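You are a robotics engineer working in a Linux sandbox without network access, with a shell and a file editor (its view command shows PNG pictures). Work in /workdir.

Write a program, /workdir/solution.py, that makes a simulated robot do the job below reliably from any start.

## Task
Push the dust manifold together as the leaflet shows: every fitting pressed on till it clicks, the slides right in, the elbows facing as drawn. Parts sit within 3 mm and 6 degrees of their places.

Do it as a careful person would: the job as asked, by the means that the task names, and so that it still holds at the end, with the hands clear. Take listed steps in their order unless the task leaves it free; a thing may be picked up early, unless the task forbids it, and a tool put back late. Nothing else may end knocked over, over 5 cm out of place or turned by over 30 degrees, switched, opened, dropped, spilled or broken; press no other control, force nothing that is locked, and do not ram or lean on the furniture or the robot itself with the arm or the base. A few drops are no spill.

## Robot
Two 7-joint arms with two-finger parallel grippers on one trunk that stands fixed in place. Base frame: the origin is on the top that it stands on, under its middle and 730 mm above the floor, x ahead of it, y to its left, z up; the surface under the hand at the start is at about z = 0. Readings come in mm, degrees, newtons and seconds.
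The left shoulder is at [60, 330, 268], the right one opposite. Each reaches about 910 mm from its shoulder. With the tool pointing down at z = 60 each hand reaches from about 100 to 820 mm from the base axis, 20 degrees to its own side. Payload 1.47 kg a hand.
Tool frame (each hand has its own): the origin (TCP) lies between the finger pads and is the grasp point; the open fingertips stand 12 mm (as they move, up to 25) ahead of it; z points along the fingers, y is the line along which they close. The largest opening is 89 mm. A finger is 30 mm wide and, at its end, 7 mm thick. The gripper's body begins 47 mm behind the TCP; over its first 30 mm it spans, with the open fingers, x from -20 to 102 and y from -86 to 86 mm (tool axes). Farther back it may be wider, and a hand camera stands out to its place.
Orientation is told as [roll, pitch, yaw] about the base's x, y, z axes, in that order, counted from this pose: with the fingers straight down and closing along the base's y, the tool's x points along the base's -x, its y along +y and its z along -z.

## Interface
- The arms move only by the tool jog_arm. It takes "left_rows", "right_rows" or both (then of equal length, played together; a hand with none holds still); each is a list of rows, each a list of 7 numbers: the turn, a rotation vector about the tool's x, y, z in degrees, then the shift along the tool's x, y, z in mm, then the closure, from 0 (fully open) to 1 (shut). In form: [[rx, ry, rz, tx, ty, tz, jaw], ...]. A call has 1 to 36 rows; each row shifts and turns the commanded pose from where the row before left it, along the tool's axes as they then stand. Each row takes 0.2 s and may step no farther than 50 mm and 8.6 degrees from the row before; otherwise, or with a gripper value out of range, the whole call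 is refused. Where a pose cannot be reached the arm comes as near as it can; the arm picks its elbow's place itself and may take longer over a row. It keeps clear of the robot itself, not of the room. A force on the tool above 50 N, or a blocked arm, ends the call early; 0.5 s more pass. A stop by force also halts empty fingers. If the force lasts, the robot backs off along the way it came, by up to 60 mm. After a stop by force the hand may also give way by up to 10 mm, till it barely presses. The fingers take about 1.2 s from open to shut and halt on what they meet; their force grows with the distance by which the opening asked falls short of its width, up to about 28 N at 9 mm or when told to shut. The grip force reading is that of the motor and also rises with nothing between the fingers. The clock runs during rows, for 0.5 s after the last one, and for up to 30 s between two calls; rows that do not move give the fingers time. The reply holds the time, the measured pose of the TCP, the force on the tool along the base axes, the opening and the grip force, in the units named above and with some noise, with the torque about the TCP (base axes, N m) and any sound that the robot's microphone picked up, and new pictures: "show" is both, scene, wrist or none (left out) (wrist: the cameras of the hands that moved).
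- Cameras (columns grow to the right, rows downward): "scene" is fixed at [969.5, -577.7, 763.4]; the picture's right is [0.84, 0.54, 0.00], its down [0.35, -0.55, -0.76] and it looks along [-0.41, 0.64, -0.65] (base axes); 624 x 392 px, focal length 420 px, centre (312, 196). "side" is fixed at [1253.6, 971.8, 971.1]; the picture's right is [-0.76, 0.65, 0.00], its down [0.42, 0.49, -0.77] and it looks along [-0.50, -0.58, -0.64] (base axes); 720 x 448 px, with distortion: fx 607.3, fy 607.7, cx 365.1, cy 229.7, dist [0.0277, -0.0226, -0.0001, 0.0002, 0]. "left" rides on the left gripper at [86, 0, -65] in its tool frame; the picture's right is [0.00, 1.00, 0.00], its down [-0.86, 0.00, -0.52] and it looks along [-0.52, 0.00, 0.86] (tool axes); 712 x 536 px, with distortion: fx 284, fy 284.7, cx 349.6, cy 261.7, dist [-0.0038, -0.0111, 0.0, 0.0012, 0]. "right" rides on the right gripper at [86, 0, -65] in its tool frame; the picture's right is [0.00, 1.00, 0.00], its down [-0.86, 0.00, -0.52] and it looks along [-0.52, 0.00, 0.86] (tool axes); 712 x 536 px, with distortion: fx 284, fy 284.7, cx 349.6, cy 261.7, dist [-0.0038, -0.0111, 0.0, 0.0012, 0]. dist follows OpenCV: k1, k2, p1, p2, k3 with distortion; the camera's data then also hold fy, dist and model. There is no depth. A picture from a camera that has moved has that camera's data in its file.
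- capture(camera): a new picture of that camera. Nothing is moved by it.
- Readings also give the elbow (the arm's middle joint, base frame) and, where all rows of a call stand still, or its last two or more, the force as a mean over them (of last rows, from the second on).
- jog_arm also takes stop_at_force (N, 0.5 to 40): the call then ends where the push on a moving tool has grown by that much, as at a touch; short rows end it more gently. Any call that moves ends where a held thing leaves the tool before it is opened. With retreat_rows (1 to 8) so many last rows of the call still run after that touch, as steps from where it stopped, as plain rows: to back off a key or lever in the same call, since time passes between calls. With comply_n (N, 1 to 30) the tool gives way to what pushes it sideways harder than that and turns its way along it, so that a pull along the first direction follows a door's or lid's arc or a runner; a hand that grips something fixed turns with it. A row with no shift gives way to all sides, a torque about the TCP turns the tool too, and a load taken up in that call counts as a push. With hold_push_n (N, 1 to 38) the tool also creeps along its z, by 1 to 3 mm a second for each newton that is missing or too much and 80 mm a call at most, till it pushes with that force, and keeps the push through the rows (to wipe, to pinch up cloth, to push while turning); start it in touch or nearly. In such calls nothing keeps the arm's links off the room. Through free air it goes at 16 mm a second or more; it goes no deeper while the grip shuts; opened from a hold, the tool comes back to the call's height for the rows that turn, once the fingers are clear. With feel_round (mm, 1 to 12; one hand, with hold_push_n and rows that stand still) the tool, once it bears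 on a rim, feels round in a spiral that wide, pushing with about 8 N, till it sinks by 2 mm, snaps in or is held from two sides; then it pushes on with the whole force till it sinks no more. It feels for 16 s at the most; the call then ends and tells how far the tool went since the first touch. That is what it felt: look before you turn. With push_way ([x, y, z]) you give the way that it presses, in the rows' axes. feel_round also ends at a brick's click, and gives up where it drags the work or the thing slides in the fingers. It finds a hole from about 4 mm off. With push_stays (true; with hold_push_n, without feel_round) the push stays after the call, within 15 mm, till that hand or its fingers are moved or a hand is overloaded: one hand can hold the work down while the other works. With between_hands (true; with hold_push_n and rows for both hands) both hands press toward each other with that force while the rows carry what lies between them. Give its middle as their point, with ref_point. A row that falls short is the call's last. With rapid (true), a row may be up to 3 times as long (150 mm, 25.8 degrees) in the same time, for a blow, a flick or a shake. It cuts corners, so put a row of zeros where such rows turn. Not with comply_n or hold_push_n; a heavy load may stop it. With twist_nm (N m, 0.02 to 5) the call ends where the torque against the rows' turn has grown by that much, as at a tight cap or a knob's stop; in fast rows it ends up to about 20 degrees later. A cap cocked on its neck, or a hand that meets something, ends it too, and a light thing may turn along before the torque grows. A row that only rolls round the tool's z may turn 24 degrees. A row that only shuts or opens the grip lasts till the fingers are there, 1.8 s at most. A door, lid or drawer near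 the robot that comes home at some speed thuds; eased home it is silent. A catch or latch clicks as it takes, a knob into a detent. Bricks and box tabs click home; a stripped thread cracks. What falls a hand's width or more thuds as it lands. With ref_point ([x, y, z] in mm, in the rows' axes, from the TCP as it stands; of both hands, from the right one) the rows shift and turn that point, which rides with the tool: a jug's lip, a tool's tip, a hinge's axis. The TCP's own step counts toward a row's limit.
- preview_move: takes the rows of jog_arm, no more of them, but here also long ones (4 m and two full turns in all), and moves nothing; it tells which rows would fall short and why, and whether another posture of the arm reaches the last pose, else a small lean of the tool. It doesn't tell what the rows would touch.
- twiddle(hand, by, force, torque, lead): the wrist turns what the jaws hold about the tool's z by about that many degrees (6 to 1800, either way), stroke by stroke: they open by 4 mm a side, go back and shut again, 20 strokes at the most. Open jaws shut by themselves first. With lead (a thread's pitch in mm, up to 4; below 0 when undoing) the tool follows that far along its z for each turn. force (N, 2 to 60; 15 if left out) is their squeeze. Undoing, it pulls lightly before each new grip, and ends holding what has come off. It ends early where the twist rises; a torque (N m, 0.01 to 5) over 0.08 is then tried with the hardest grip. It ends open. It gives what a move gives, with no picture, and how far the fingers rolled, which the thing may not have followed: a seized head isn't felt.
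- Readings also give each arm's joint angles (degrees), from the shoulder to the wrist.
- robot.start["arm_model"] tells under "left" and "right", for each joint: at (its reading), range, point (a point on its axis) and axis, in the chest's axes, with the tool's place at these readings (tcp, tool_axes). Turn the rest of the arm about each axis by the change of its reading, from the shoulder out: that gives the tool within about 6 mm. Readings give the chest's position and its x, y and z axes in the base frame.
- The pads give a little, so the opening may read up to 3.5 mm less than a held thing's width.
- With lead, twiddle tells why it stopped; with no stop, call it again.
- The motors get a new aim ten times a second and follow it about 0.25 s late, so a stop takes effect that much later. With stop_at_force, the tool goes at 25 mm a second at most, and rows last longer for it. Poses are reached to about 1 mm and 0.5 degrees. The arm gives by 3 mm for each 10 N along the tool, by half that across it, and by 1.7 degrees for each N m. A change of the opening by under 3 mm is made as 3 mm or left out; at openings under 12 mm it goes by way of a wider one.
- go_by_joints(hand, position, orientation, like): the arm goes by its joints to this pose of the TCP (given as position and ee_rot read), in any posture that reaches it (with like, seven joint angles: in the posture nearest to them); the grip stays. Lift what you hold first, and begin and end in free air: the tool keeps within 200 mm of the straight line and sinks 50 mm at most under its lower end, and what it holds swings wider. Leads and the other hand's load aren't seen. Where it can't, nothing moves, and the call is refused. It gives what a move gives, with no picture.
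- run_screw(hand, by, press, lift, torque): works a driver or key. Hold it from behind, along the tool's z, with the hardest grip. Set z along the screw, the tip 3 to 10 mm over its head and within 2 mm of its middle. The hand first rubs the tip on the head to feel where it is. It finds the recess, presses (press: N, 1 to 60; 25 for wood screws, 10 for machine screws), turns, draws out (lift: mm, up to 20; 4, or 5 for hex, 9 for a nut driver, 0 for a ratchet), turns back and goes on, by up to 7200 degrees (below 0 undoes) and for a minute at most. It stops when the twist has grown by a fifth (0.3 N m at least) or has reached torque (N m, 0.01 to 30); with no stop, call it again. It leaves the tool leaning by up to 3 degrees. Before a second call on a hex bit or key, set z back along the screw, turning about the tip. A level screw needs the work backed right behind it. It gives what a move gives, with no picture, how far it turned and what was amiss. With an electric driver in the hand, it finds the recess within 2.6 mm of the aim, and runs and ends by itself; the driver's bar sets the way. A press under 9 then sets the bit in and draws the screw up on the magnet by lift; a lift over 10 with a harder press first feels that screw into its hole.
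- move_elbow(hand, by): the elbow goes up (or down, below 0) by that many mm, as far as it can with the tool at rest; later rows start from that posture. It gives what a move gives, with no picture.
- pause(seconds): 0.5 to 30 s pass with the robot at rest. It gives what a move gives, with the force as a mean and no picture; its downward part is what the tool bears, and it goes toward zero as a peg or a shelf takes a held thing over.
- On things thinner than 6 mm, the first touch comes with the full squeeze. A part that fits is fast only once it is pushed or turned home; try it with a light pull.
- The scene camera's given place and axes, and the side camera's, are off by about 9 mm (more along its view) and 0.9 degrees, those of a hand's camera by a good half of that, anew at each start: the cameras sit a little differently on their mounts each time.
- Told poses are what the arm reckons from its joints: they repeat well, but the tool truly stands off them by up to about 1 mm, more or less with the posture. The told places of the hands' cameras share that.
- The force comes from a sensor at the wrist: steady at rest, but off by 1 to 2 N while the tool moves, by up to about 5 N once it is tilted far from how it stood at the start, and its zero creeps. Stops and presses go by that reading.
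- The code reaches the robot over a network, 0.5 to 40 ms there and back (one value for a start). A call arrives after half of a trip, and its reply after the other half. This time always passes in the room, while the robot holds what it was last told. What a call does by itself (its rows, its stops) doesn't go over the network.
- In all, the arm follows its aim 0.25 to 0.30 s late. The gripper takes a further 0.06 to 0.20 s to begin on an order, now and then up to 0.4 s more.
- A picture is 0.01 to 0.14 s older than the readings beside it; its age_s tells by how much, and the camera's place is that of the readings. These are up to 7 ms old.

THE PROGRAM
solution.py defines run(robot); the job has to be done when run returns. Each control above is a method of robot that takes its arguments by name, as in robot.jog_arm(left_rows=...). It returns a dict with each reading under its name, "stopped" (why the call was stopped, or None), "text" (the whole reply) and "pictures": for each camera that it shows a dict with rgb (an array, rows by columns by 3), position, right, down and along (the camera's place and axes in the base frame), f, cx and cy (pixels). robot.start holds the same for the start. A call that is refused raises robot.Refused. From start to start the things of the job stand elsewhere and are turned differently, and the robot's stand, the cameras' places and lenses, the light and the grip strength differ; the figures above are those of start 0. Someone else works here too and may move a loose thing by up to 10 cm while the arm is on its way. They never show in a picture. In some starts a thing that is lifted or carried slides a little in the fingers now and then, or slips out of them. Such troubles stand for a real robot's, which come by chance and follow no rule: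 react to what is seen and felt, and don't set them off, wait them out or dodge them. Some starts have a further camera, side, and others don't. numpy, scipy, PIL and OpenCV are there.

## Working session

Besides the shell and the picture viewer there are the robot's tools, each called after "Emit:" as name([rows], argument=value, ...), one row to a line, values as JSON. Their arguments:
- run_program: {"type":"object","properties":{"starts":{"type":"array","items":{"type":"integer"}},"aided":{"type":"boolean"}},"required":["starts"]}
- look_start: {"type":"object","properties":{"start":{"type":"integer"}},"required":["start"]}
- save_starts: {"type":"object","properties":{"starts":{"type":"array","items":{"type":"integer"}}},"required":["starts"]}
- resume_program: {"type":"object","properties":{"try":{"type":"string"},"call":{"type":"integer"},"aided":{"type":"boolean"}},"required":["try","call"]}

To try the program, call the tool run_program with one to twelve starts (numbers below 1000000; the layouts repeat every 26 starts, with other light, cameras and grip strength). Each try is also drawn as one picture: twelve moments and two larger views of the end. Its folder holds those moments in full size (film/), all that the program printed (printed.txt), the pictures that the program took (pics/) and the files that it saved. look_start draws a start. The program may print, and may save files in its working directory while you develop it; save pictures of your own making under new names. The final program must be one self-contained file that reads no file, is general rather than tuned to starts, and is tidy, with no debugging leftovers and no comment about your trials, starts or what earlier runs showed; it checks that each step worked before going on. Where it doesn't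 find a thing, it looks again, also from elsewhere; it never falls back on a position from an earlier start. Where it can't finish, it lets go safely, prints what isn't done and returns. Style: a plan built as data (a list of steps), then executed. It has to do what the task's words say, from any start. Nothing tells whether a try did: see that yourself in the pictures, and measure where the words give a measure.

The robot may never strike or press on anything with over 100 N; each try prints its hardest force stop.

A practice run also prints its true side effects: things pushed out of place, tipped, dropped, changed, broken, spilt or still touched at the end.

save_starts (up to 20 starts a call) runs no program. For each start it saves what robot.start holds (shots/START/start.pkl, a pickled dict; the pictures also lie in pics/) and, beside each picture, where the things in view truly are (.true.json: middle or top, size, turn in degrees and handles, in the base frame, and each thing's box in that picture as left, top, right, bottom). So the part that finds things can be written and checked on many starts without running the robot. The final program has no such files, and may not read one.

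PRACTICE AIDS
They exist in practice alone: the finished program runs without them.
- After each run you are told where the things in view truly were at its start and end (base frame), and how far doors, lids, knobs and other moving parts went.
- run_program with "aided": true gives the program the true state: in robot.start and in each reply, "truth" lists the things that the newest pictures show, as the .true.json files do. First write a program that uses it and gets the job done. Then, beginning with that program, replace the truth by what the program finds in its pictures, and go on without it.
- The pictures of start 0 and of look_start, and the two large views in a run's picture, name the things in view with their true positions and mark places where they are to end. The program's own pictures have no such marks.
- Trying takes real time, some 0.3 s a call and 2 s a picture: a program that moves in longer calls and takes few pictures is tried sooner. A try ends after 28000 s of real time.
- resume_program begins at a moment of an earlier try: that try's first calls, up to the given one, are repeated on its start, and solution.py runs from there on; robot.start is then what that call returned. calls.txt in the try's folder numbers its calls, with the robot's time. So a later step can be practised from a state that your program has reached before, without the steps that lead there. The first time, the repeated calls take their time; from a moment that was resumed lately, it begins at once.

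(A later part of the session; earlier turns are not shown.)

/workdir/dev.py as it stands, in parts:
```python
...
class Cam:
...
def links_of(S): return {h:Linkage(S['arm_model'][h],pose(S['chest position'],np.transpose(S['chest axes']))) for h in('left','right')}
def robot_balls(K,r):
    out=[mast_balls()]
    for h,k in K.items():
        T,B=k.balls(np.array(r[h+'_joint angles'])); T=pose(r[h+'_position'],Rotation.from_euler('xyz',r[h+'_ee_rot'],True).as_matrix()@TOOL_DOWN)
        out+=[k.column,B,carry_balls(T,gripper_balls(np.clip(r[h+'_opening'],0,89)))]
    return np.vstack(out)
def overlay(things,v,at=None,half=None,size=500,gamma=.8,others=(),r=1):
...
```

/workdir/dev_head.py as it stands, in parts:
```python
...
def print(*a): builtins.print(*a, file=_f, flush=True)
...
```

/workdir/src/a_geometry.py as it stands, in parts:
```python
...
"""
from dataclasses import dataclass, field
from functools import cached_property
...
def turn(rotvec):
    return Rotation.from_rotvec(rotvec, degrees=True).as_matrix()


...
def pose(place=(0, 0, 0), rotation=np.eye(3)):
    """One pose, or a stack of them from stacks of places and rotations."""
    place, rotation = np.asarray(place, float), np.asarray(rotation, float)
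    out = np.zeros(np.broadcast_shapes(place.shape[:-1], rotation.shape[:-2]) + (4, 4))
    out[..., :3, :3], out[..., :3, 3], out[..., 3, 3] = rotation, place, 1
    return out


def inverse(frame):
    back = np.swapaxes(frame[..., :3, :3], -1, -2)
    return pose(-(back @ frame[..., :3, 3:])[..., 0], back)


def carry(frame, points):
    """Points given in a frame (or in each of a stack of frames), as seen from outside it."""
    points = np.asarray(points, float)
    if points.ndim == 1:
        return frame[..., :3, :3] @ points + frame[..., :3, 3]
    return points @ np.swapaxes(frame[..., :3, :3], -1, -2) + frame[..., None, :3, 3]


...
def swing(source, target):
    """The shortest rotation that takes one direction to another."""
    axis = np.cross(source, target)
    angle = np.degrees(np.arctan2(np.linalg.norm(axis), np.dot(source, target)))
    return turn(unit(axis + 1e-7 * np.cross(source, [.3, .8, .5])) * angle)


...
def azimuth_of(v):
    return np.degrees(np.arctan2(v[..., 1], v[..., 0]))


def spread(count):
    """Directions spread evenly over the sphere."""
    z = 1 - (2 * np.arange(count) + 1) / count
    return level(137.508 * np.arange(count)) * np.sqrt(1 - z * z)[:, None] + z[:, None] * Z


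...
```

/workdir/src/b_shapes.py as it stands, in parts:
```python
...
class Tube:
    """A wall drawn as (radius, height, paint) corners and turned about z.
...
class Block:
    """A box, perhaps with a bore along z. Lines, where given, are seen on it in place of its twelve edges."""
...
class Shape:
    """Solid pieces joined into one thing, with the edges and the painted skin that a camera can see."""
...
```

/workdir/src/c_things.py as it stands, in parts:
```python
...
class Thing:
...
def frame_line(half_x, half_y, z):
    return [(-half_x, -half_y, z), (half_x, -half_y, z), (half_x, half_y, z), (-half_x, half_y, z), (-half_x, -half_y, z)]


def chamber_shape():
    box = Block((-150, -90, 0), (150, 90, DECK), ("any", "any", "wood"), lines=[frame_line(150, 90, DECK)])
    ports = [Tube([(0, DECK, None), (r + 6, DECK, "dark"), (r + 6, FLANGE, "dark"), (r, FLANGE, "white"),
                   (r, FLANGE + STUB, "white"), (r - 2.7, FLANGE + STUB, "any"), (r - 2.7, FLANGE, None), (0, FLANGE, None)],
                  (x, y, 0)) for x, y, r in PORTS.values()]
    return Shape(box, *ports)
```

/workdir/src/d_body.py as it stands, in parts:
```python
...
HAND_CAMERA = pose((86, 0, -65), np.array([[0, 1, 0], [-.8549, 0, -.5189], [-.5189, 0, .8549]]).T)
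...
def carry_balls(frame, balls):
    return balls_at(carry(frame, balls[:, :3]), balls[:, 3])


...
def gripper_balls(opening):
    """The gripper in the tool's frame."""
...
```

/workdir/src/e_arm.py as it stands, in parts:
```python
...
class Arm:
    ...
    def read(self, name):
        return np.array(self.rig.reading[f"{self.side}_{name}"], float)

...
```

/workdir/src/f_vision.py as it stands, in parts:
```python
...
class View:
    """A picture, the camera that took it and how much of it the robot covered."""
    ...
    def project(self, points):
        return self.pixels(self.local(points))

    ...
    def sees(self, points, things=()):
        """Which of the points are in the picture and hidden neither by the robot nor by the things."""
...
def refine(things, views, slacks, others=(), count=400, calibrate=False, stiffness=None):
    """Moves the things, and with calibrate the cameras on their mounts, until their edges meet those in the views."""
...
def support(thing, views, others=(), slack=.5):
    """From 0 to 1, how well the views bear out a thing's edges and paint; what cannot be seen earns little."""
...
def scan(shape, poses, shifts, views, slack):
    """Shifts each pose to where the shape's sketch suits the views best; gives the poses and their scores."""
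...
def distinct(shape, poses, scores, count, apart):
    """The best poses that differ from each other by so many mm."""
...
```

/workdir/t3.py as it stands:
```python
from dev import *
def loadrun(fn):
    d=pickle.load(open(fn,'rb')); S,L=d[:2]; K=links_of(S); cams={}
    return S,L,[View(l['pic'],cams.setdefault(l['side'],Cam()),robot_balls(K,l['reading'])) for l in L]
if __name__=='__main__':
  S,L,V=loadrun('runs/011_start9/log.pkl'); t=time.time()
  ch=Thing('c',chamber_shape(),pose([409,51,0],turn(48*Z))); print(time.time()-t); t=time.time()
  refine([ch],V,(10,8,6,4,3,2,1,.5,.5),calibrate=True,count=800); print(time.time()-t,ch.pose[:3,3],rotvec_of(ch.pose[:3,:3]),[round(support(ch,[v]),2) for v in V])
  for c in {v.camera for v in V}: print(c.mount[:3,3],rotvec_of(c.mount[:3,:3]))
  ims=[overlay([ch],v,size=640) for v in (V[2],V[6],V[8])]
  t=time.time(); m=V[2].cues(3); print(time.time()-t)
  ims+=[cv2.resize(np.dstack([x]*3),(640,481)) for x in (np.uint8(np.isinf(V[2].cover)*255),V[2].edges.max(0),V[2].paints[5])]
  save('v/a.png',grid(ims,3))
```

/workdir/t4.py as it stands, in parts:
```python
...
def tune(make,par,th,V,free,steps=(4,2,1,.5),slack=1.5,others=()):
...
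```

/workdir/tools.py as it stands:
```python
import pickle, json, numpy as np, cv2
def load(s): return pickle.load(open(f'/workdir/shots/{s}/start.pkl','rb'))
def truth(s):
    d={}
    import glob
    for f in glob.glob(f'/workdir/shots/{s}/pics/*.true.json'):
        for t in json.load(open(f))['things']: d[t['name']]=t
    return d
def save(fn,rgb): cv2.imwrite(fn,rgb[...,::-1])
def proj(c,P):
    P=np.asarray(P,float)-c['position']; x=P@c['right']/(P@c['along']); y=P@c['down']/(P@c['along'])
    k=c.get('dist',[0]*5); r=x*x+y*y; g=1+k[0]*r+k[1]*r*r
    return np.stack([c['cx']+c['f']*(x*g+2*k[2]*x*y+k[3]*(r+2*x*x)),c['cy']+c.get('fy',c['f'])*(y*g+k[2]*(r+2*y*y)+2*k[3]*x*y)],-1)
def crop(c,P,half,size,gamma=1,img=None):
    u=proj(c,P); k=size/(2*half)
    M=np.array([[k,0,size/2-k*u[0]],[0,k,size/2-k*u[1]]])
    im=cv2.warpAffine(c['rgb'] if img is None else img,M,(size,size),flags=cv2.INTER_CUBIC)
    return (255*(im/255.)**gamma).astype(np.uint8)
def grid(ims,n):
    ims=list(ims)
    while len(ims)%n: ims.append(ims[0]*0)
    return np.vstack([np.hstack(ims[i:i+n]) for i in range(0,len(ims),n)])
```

View /workdir/v/a.png

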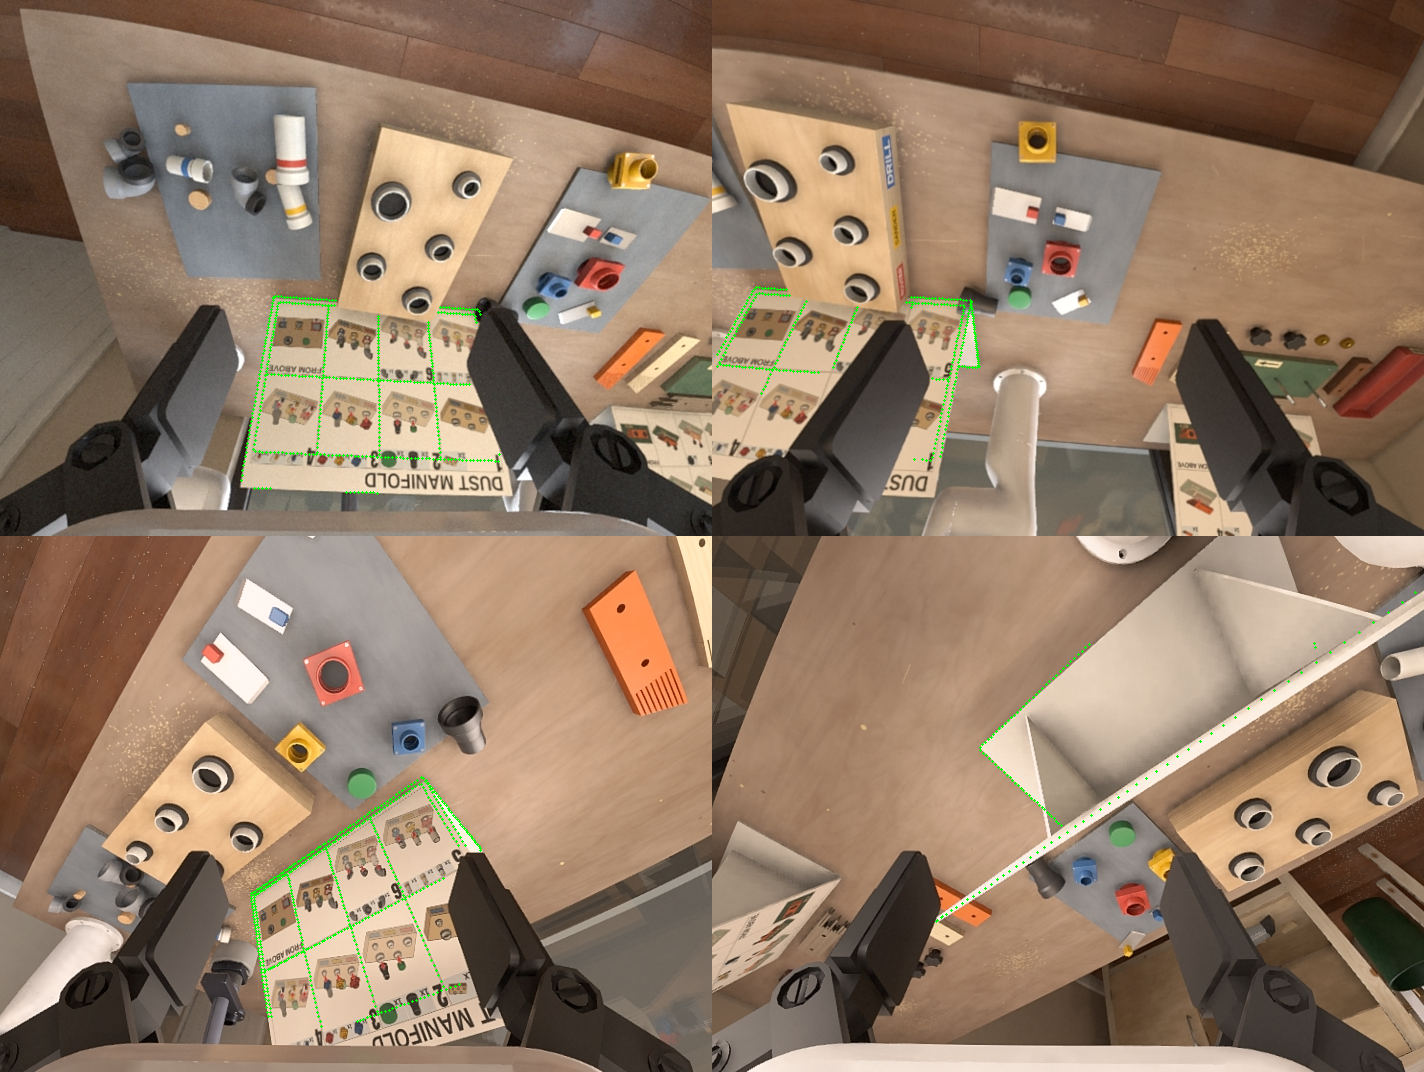

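```bash
cd /workdir; cat > t5.py <<'EOF'
from t4 import *
def board(**p):
    return Shape(Block((-125,-155,0),(125,155,9),'grey',lines=[frame_line(125,155,9)]),*[Tube([(0,9,None),(p['r%d'%i],9,'any'),(p['r%d'%i],p['h'],'any'),(0,p['h'],None)],(p['x%d'%i],p['y%d'%i],0)) for i in range(3)])
out=[]
for fn,c,vi in (('runs/011_start12/log.pkl',(447,-10,-2),1),('runs/011_start9/log.pkl',(409,51,48),-1)):
    S,L,V=loadrun(fn); T=pickle.load(open(fn,'rb'))[2]
    ch=Thing('c',chamber_shape(),pose([c[0],c[1],0],turn(c[2]*Z)))
    refine([ch],V,(10,8,6,4,3,2,1,.5,.5),calibrate=True,count=800)
    b=T['pipe fitting board']; B=pose([*b['centre'][:2],0],turn(b['yaw']*Z)); print(b)
    g=np.stack(np.meshgrid(np.arange(-150,150,.5),np.arange(175,-175,-.5),[22.]),-1)[:,:,0]
    out.append(cv2.remap(V[vi].picture['rgb'],V[vi].project(carry(B,g)).astype('f'),None,cv2.INTER_CUBIC))
a=T['vacuum hose adaptor']['centre']
S,L,V2=loadrun('runs/011_start17/log.pkl')
Lg=pickle.load(open('runs/006_start21/log.pkl','rb')); TT=truth(21)
ims=[crop(Lg[i][2]['pictures']['right'],TT[n]['centre'],70,350,.55) for i,n in ((22,'vacuum hose adaptor'),(21,'vacuum hose adaptor'),(23,'red blast gate'),(24,'red blast gate'))]
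save('v/a.png',np.hstack(out+[grid(ims,2)]))
EOF
python t5.py
```

```text
{'name': 'pipe fitting board', 'centre': [453.0, 268.0, 11.0], 'size': [250.0, 310.0, 22.0], 'yaw': 99.0, 'tilt': 0, 'foot_top_z': [0.0, 22.0]}
{'name': 'pipe fitting board', 'centre': [699.0, 239.0, 11.0], 'size': [250.0, 310.0, 22.0], 'yaw': 44.0, 'tilt': 0, 'foot_top_z': [0.0, 22.0]}
```

View /workdir/v/a.png

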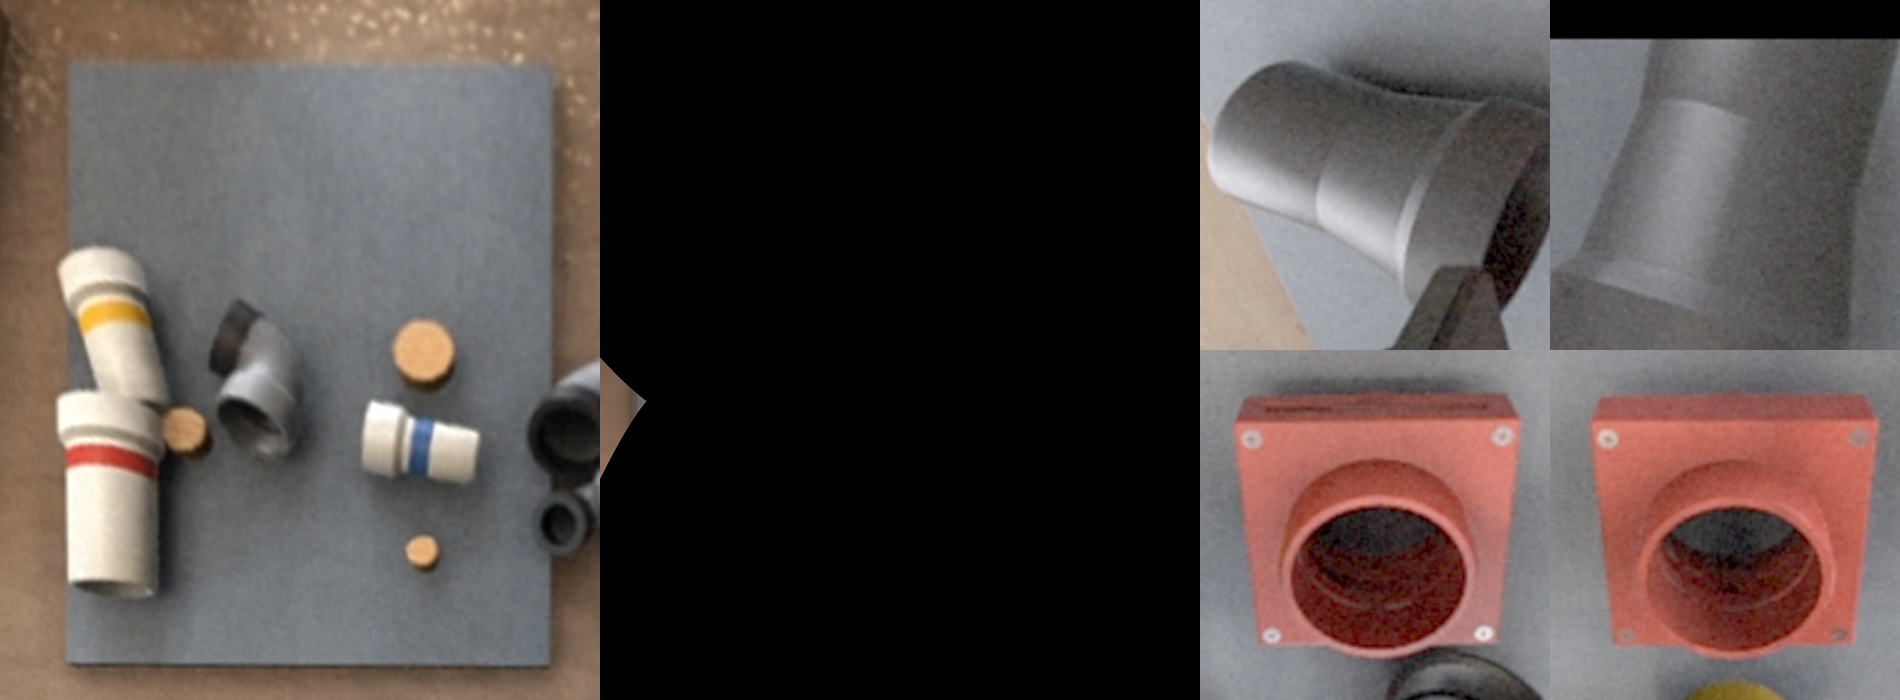

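```bash
cd /workdir; cat > t6.py <<'EOF'
from t4 import *
exec(open('t5.py').read().split('out=[]')[0])
fn='runs/011_start12/log.pkl'; S,L,V=loadrun(fn)
ch=Thing('c',chamber_shape(),pose([447,-10,0],turn(-2*Z))); refine([ch],V,(10,8,6,4,3,2,1,.5,.5),calibrate=True,count=800)
par=dict(h=22,r0=15.5,x0=60,y0=0,r1=11.5,x1=-58,y1=-40,r2=8,x2=60,y2=-100)
b=Thing('b',board(**par),pose([453,268,0],turn(99*Z))); tune(board,par,b,V[:6],list(par),(1,.5))
Lg=pickle.load(open('runs/006_start21/log.pkl','rb')); TT=truth(21); K=links_of(load(21)); cam=Cam(); cam.mount=pickle.load(open('Mr.pkl','rb'))
def fingers(p): return carry_balls(pose(p['position'],np.c_[p['right'],p['down'],p['along']])@inverse(HAND_CAMERA),gripper_balls(89))
V=[View(r['pictures'][c],cam,fingers(r['pictures'][c])) for t,c,r in Lg[21:]]
def adaptor(h1,r1,h2,r2,r3,w,ri):
    return Shape(Tube([(26,0,'dark'),(26,15,'dark'),(r1,h1,'dark'),(r2,h2,'dark'),(r3,66,'dark'),(r3-w,66,'dark'),(r2-w,h2,None),(r1-w,14,None),(ri,14,'dark'),(ri,0,'dark')]))
par=dict(h1=18,r1=22.5,h2=42,r2=17,r3=16,w=2.5,ri=23.5); sh=adaptor(**par)
c=np.array([450,-50,32.]); print(TT['vacuum hose adaptor'])
c=np.array(TT['vacuum hose adaptor']['centre']); Rs=np.array([swing(Z,d) for d in spread(300)])
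V=[v for v in V if v.sees(c[None])[0]]; print(len(V)); t=time.time()
P,sc=scan(sh,pose(c-Rs@sh.middle,Rs),np.array(list(product(np.arange(-20,21,4.),np.arange(-20,21,4.),[-4,0,4]))),V,3); print(time.time()-t,sc.max())
a=Thing('a',sh,P[sc.argmax()],FREE); tune(adaptor,par,a,V,list(par),(2,1,.5),1); print(a.pose[:3,2],support(a,V))
save('v/a.png',grid([overlay([a],v,a.middle,55,380,.55) for v in V[:10]],5))
EOF
python t6.py
```

```text
0.588 {'h': 22.5, 'r0': 14.5, 'x0': 59.5, 'y0': 0, 'r1': 10.0, 'x1': -59.5, 'y1': -40, 'r2': 7, 'x2': 59.5, 'y2': -100} [452.2  269.01  -0.  ] [-0.    0.   98.66]
{'name': 'vacuum hose adaptor', 'centre': [456.0, -41.0, 31.0], 'size': [52.0, 52.0, 66.0], 'yaw': 163.0, 'tilt': 100, 'foot_top_z': [1.0, 62.0], 'box': [-46, 146, -7, 206]}
7
0.4646034240722656 23.418066
0.629 {'h1': 16.5, 'r1': 23.5, 'h2': 40.5, 'r2': 17, 'r3': 16.5, 'w': 2.0, 'ri': 24.0} [486.91 -50.19  37.14] [-26.28 -95.48  -3.65]
[-0.94  0.3  -0.16] 0.4040039510371375
```

View /workdir/v/a.png

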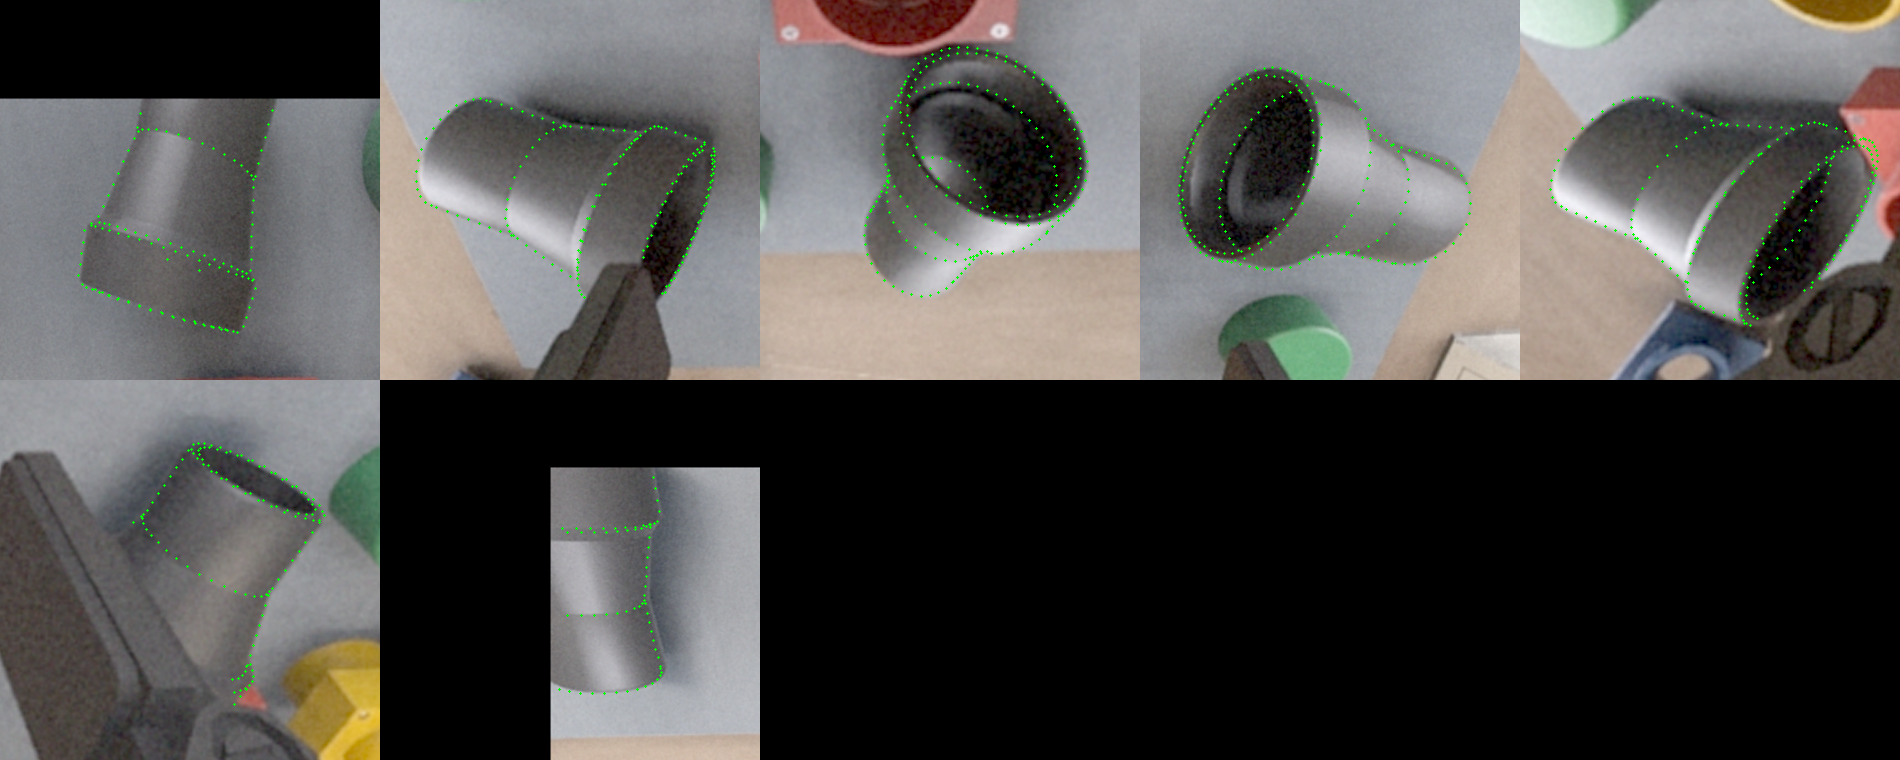

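```bash
cd /workdir; cat > src/c_things.py <<'EOF'


# ---------------------------------------------------------------- the things on the bench

# How strongly a fit resists each shift and turn: a thing is either free or stays level on the bench.
FREE, LEVEL = (.05, .05, .05, .02, .02, .02), (.05, .05, 1e9, 1e9, 1e9, .05)

# The chamber's ports as x, y and pipe radius, and the heights at which things sit on them.
PORTS = {"red": (-100, -42, 20), "yellow": (5, -42, 16), "blue": (105, -42, 12.5),
         "cap": (-50, 52, 18), "adaptor": (60, 52, 22.5)}
DECK, FLANGE, STUB, SOCKET, PLATE_TOP, SLOT = 55, 63, 14, 15, 29, (19.6, 24.1)
RISER_LENGTHS = {"red": 84, "yellow": 69, "blue": 54}
ELBOW_FACINGS = {"red": 180, "yellow": -90, "blue": 0}
SIZES = {"red": "large", "yellow": "medium", "blue": "small"}


@dataclass(eq=False)
class Thing:
    name: str
    shape: Shape
    pose: np.ndarray = None
    stiffness: tuple = LEVEL

    @property
    def middle(self):
        return carry(self.pose, self.shape.middle)


@dataclass(eq=False)
class Part(Thing):
    """A loose part; its seat is its pose on the chamber, and sides tells how many turns about z look alike."""
    stiffness: tuple = FREE
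    kind: str = ""
    colour: str = ""
    sides: int = 1
    seat: np.ndarray = None
    grips: list = None
    needs: str = None
    fitted: bool = False

    @property
    def is_round(self):
        return self.sides == 0


def outline(half_x, half_y, z):
    return [(-half_x, -half_y, z), (half_x, -half_y, z), (half_x, half_y, z), (-half_x, half_y, z), (-half_x, -half_y, z)]


def socket(radius, paint):
    """The inside and the outside of a socket, from its floor round its lip."""
    return [(radius + 1, STUB, paint), (radius + 1, 0, paint), (radius + 3.5, 0, paint)]


def chamber_shape():
    box = Block((-150, -90, 0), (150, 90, DECK), ("any", "any", "wood"), lines=[outline(150, 90, DECK)])
    return Shape(box, *(Tube([(0, DECK, None), (r + 6, DECK, "dark"), (r + 6, FLANGE, "dark"), (r, FLANGE, "white"),
                              (r, FLANGE + STUB, "white"), (r - 2.7, FLANGE + STUB, "any"), (r - 2.7, FLANGE, None),
                              (0, FLANGE, None)], (x, y, 0)) for x, y, r in PORTS.values()))


def leaflet_shape():
    lines = [[(-210, 0, 0), (210, 0, 0), (210, 0, 305), (-210, 0, 305), (-210, 0, 0)]]
    lines += [[(-201, 0, z), (201, 0, z)] for z in (145, 279)] + [[(x, 0, 9), (x, 0, 279)] for x in (-100, 0, 100)]
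    return Shape(Block((-210, 0, 0), (210, 3, 305), "paper", lines=lines, frame=pose(rotation=turn(-30 * X)), spacing=6),
                 Block((-210, 0, 0), (210, 193, 2), "paper", spacing=6,
                       lines=[[(-210, 0, 2), (-210, 193, 2), (210, 193, 2), (210, 0, 2)]]))


def board_shape():
    return Shape(Block((-125, -155, 0), (125, 155, 9), ("any", "any", "grey"), lines=[outline(125, 155, 9)]))


def pegs_shape():
    return Shape(*(Tube([(0, 9, None), (r, 9, "any"), (r, 22, "peg"), (0, 22, None)], (x, y, 0))
                   for x, y, r in ((60, 0, 14.5), (-60, -40, 10.5), (60, -100, 7))))


def cap_shape(r):
    return Shape(Tube([(0, STUB, "green"), *socket(r, "green"), (r + 3.5, 20, "green"), (0, 20, None)]))


def adaptor_shape(r):
    return Shape(Tube([*socket(r, "dark"), (r + 3.5, SOCKET, "dark"), (23, 17, "dark"), (16.8, 41, "dark"),
                       (16.5, 66, "dark"), (14.3, 66, "dark"), (14.3, 41, None), (20.5, STUB, None)]))


def gate_shape(r, paint):
    top = PLATE_TOP + STUB
    return Shape(Tube([*socket(r, paint), (r + 3.5, 14.5, None), (r, 14.5, None), (r, PLATE_TOP, paint), (r, top, paint),
                       (r - 2.3, top, paint), (r - 2.3, PLATE_TOP, None), (r - 2.3, STUB, None)]),
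                 Block((-r - 8, -r - 8, 14.5), (r + 8, r + 8, PLATE_TOP), paint, bore=r - 2.3))


def slide_shape(r, paint):
    side, end = r + 2, r + 17
    edge = [(-side, -end, 4.2), (side, -end, 4.2), (side, end - 4, 4.2), (side - 2, end, 2), (2 - side, end, 2),
            (-side, end - 4, 4.2), (-side, -end, 4.2)]
    return Shape(Block((-side, -end, 0), (side, end, 4.2), "white", lines=[edge]),
                 Block((-7, .5 - end, 4.2), (7, 16 - end, 22), paint))


def riser_shape(r, length, paint):
    return Shape(Tube([*socket(r, "white"), (r + 3.5, SOCKET, "white"), (r, 20, "white"), (r, 22.4, paint), (r, 32, "white"),
                       (r, length, "white"), (r - 2.5, length, "any"), (r - 2.5, 32, None), (r - 2.5, STUB, None)]))


def elbow_shape(r):
    ring = 19 + (r + 3) * np.pi / 2
    return Shape(Tube([*socket(r, "grey"), (r + 3.5, SOCKET, "grey"), (r, 19, "grey"), (r, ring - .4, "dark"),
                       (r + 1.5, ring - .4, "dark"), (r + 1.5, ring + 11.6, "dark"), (r - 3, ring + 11.6, "dark"),
                       (r - 3, ring, None), (r - 3, STUB, None)], bend=(19, r + 3)))


def all_parts():
    """The loose parts by name."""
    def seat(port, height, yaw=0, ahead=0):
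        return pose((PORTS[port][0], PORTS[port][1] - ahead, FLANGE + height), turn(yaw * Z))

    parts = [Part("cap", cap_shape(18), kind="cap", colour="green", sides=0, seat=seat("cap", 0)),
             Part("adaptor", adaptor_shape(22.5), kind="adaptor", colour="dark", sides=0, seat=seat("adaptor", 0))]
    for colour, size in SIZES.items():
        r, length = PORTS[colour][2], RISER_LENGTHS[colour]
        parts += [
            Part(f"{colour} gate", gate_shape(r, colour), kind="gate", colour=colour, sides=4, seat=seat(colour, 0)),
            Part(f"{colour} slide", slide_shape(r, colour), kind="slide", colour=colour, needs=f"{colour} gate",
                 seat=seat(colour, 19.8, ahead=13)),
            Part(f"{size} riser", riser_shape(r, length, colour), kind="riser", colour=colour, sides=0,
                 needs=f"{colour} gate", seat=seat(colour, PLATE_TOP)),
            Part(f"{size} elbow", elbow_shape(r), kind="elbow", colour="dark", needs=f"{size} riser",
                 seat=seat(colour, PLATE_TOP + length - STUB, ELBOW_FACINGS[colour]))]
    return {part.name: part for part in parts}
EOF
sed -i 's/^    "paper": \(.*\)$/    "paper": \1\n    "peg": ((.22, .48), (.27, .62), (4.3, 9)),/' src/b_shapes.py
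cat > src/g_find.py <<'EOF'


# ---------------------------------------------------------------- finding things

def grid(xs, ys, zs=(0,)):
    return np.array(list(product(xs, ys, zs)), float)


def yawed(rotations, step, span=360):
    """Each of the rotations, turned about the vertical in steps."""
    return (turn(np.arange(0, span, step)[:, None] * Z)[:, None] @ np.asarray(rotations)).reshape(-1, 3, 3)


def resting(shape, rotations, spots):
    """Poses in which the shape, turned each way, has its middle over each spot and its lowest point on it."""
    places = -rotations @ shape.middle
    places[:, 2] = -(rotations[:, 2] @ shape.hull.T).min(1)
    return pose(places + spots[:, None], rotations).reshape(-1, 4, 4)


def best_fits(thing, poses, views, others, slacks):
    """Copies of the thing fitted from each of the poses, with their support, the best first."""
    fits = []
    for start in poses:
        fit = replace(thing, pose=start)
        refine([fit], views, slacks, others, count=200)
        fits.append((support(fit, views, others, slacks[-1]), fit))
    return sorted(fits, key=lambda pair: -pair[0])


def fits_of_large(thing, rotations, centre, reach, views, others, count=6):
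    """The likeliest poses of a large thing within reach of a point on the bench."""
    steps = np.arange(-reach // 60, reach // 60 + 1) * 60
    spots = grid(steps, steps)
    spots = spots[np.linalg.norm(spots, axis=1) < reach] + centre * (X + Y)
    shifts = grid(np.arange(-25, 26, 10), np.arange(-25, 26, 10))
    poses, scores = scan(thing.shape, resting(thing.shape, rotations, spots), shifts, views, 9)
    return best_fits(thing, poses[distinct(thing.shape, poses, scores, count, 25)], views, others, (12, 8, 6, 4, 3))
EOF
sed -i 's/^from dataclasses import dataclass, field/from dataclasses import dataclass, replace/' src/a_geometry.py
cat > t7.py <<'EOF'
from dev import *
import sys
ch=Thing('c',chamber_shape()); lf=Thing('l',leaflet_shape()); bd=Thing('b',board_shape())
ims=[]
for s in sorted(map(int,os.listdir('shots')))[int(sys.argv[1])::2]:
    S=load(s); T=truth(s); K=links_of(S); V=[View(S['pictures']['scene'],Cam(),robot_balls(K,S))]; t=time.time()
    f=fits_of_large(ch,yawed([np.eye(3)],6),np.array([450,80,0]),450,V,[]); c=f[0][1]; tc=T['dust manifold chamber']
    msg='%4d ch %.2f %.2f'%(s,f[0][0],max([0]+[a for a,b in f if np.abs(b.pose-c.pose)[:3].max()>10 or b.pose[:3,0]@c.pose[:3,0]<.9])),(c.middle-tc['centre'])[:2].round(),round((azimuth_of(c.pose[:3,0])-tc['yaw']+180)%360-180)
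    f=fits_of_large(lf,yawed([np.eye(3),turn(-110.5*X)],5),c.middle,420,V,[c]); l=f[0][1]; tl=T.get('manifold leaflet')
    msg+='lf %.2f %.2f'%(f[0][0],max([0]+[a for a,b in f if np.abs(b.pose-l.pose)[:3].max()>20])),(l.middle-tl['centre'])[:2].round() if tl else l.middle.round(),round(azimuth_of(l.pose[:3,0])),l.pose[2,2].round(1)
    f=fits_of_large(bd,yawed([np.eye(3)],6,180),c.middle,520,V,[c,l],10); bs=[]
    for a,b in f:
        if all(np.linalg.norm(b.middle-x.middle)>240 for x in bs) and len(bs)<3: bs.append(b); msg+=('b %.2f'%a,)
    print(*msg,'%.1fs'%(time.time()-t),flush=True); ims.append(overlay([c,l]+bs[:2],V[0],size=400,r=0)[24:-24])
save(f'v/s{sys.argv[1]}.png',grid(ims,5))
EOF
export OMP_NUM_THREADS=1 OPENBLAS_NUM_THREADS=1; python t7.py 0 > o0 & python t7.py 1 > o1; wait; sort -n o0 o1
```

```text
   0 ch 0.50 0.34 [23. -8.] -1 lf 0.19 0.19 [244. -59. 100.] 57 -0.4 b 0.46 b 0.45 0.9s
   1 ch 0.62 0.34 [14. -6.] 2 lf 0.32 0.29 [243. 290. 100.] -83 -0.4 b 0.68 b 0.52 0.9s
   2 ch 0.46 0.31 [-29.   7.] 0 lf 0.33 0.29 [131. -43. 132.] 90 1.0 b 0.44 b 0.40 0.7s
   3 ch 0.60 0.32 [ -7. -10.] 1 lf 0.38 0.32 [ -3. -18.] -82 -0.4 b 0.55 b 0.39 0.7s
   4 ch 0.63 0.37 [ 8. -4.] 0 lf 0.53 0.41 [273. 264. 132.] 94 1.0 b 0.50 b 0.44 0.7s
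   5 ch 0.44 0.37 [ 19. -31.] 0 lf 0.44 0.31 [234.  41. 132.] 93 1.0 b 0.45 b 0.40 0.7s
   6 ch 0.58 0.34 [-4. -6.] -1 lf 0.49 0.39 [152. -10. 132.] 89 1.0 b 0.66 b 0.44 0.7s
   7 ch 0.42 0.33 [-18. -40.] 0 lf 0.11 0.10 [780.  12. 132.] -90 1.0 b 0.45 b 0.23 0.8s
   8 ch 0.66 0.34 [3. 8.] 0 lf 0.55 0.45 [162.  30. 132.] 91 1.0 b 0.60 b 0.44 0.7s
   9 ch 0.40 0.21 [-2. -6.] 0 lf 0.26 0.18 [-7. -5.] 60 -0.4 b 0.54 b 0.41 0.7s
  10 ch 0.54 0.34 [-7. 26.] 0 lf 0.48 0.39 [-13.  31.] 90 1.0 b 0.38 b 0.33 0.7s
  11 ch 0.60 0.32 [ -5. -12.] -1 lf 0.34 0.32 [34. 29.] 89 -0.4 b 0.58 b 0.51 0.7s
  12 ch 0.63 0.31 [ 3. -1.] 0 lf 0.35 0.13 [187.   1. 100.] -90 -0.4 b 0.55 b 0.55 0.7s
  13 ch 0.65 0.29 [11. -0.] 0 lf 0.48 0.28 [20. -3.] 86 1.0 b 0.59 b 0.42 0.7s
  14 ch 0.60 0.34 [10.  7.] 0 lf 0.42 0.33 [180.  -3. 132.] 92 1.0 b 0.67 b 0.48 0.7s
  15 ch 0.60 0.30 [ -8. -12.] 1 lf 0.51 0.30 [-13. -16.] 89 1.0 b 0.59 b 0.21 0.7s
  16 ch 0.57 0.32 [-13.  29.] 0 lf 0.44 0.30 [-9. 25.] 91 1.0 b 0.56 b 0.32 0.7s
  17 ch 0.63 0.32 [-22.   5.] 1 lf 0.32 0.19 [ 204. -255.] -89 1.0 b 0.43 b 0.37 0.7s
  18 ch 0.54 0.29 [ 4. 17.] 0 lf 0.47 0.27 [258. 291. 132.] 87 1.0 b 0.68 b 0.31 0.8s
  19 ch 0.61 0.29 [-14.  -8.] 0 lf 0.51 0.31 [238. 308. 132.] 89 1.0 b 0.59 b 0.51 0.8s
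  20 ch 0.60 0.29 [ -3. -11.] -1 lf 0.35 0.27 [27.  1.] 89 -0.4 b 0.62 b 0.40 b 0.19 0.7s
  21 ch 0.59 0.37 [-24. -30.] 1 lf 0.42 0.31 [ -3. -28.] -87 -0.4 b 0.51 b 0.45 0.8s
  22 ch 0.56 0.29 [-12.  -8.] -1 lf 0.09 0.08 [ 747. -255.  100.] 89 -0.4 b 0.53 b 0.39 0.8s
  23 ch 0.62 0.33 [ 15. -15.] -1 lf 0.52 0.28 [ 19. -11.] 50 1.0 b 0.60 b 0.48 0.8s
  24 ch 0.62 0.34 [17.  1.] 0 lf 0.54 0.37 [23.  2.] 134 1.0 b 0.52 b 0.46 0.7s
  25 ch 0.59 0.31 [ 6. 13.] 1 lf 0.52 0.50 [214.  67. 132.] 94 1.0 b 0.51 b 0.42 0.7s
  26 ch 0.50 0.33 [-27.  -2.] 1 lf 0.26 0.22 [190.  90. 132.] -111 1.0 b 0.47 b 0.39 0.8s
  35 ch 0.57 0.26 [-20.  -0.] 0 lf 0.52 0.40 [-22.   6.] 57 -0.4 b 0.63 0.8s
  49 ch 0.66 0.36 [-2. -7.] 0 lf 0.49 0.38 [-5. -9.] 51 1.0 b 0.59 b 0.53 0.8s
  50 ch 0.61 0.37 [22. -3.] 0 lf 0.53 0.35 [26. -1.] 133 1.0 b 0.49 b 0.46 0.8s
  61 ch 0.48 0.33 [19. 10.] 0 lf 0.42 0.30 [16.  6.] 58 -0.4 b 0.48 b 0.24 0.8s
  75 ch 0.57 0.26 [-10.  -3.] 0 lf 0.13 0.12 [ 321. -557.] -135 1.0 b 0.54 b 0.37 0.8s
  76 ch 0.56 0.32 [-22.  -7.] 0 lf 0.52 0.35 [-24. -16.] 134 1.0 b 0.51 b 0.40 0.7s
1000 ch 0.56 0.29 [15. 16.] 0 lf 0.39 0.25 [181.  13. 132.] 91 1.0 b 0.62 b 0.48 0.8s
2001 ch 0.60 0.31 [-2. -4.] 0 lf 0.41 0.29 [189.  49. 132.] 91 1.0 b 0.66 b 0.38 0.8s
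3002 ch 0.49 0.34 [ -4. -32.] 1 lf 0.37 0.34 [407. -80. 100.] 179 -0.4 b 0.49 b 0.39 0.8sTraceback (most recent call last):
  File "/workdir/t7.py", line 15, in <module>
    save(f'v/s{sys.argv[1]}.png',grid(ims,5))
                                 ~~~~^^^^^^^
  File "/workdir/src/g_find.py", line 6, in grid
    return np.array(list(product(xs, ys, zs)), float)
                         ~~~~~~~^^^^^^^^^^^^
TypeError: 'int' object is not iterable
Traceback (most recent call last):
  File "/workdir/t7.py", line 15, in <module>
    save(f'v/s{sys.argv[1]}.png',grid(ims,5))
                                 ~~~~^^^^^^^
  File "/workdir/src/g_find.py", line 6, in grid
    return np.array(list(product(xs, ys, zs)), float)
                         ~~~~~~~^^^^^^^^^^^^
TypeError: 'int' object is not iterable
```

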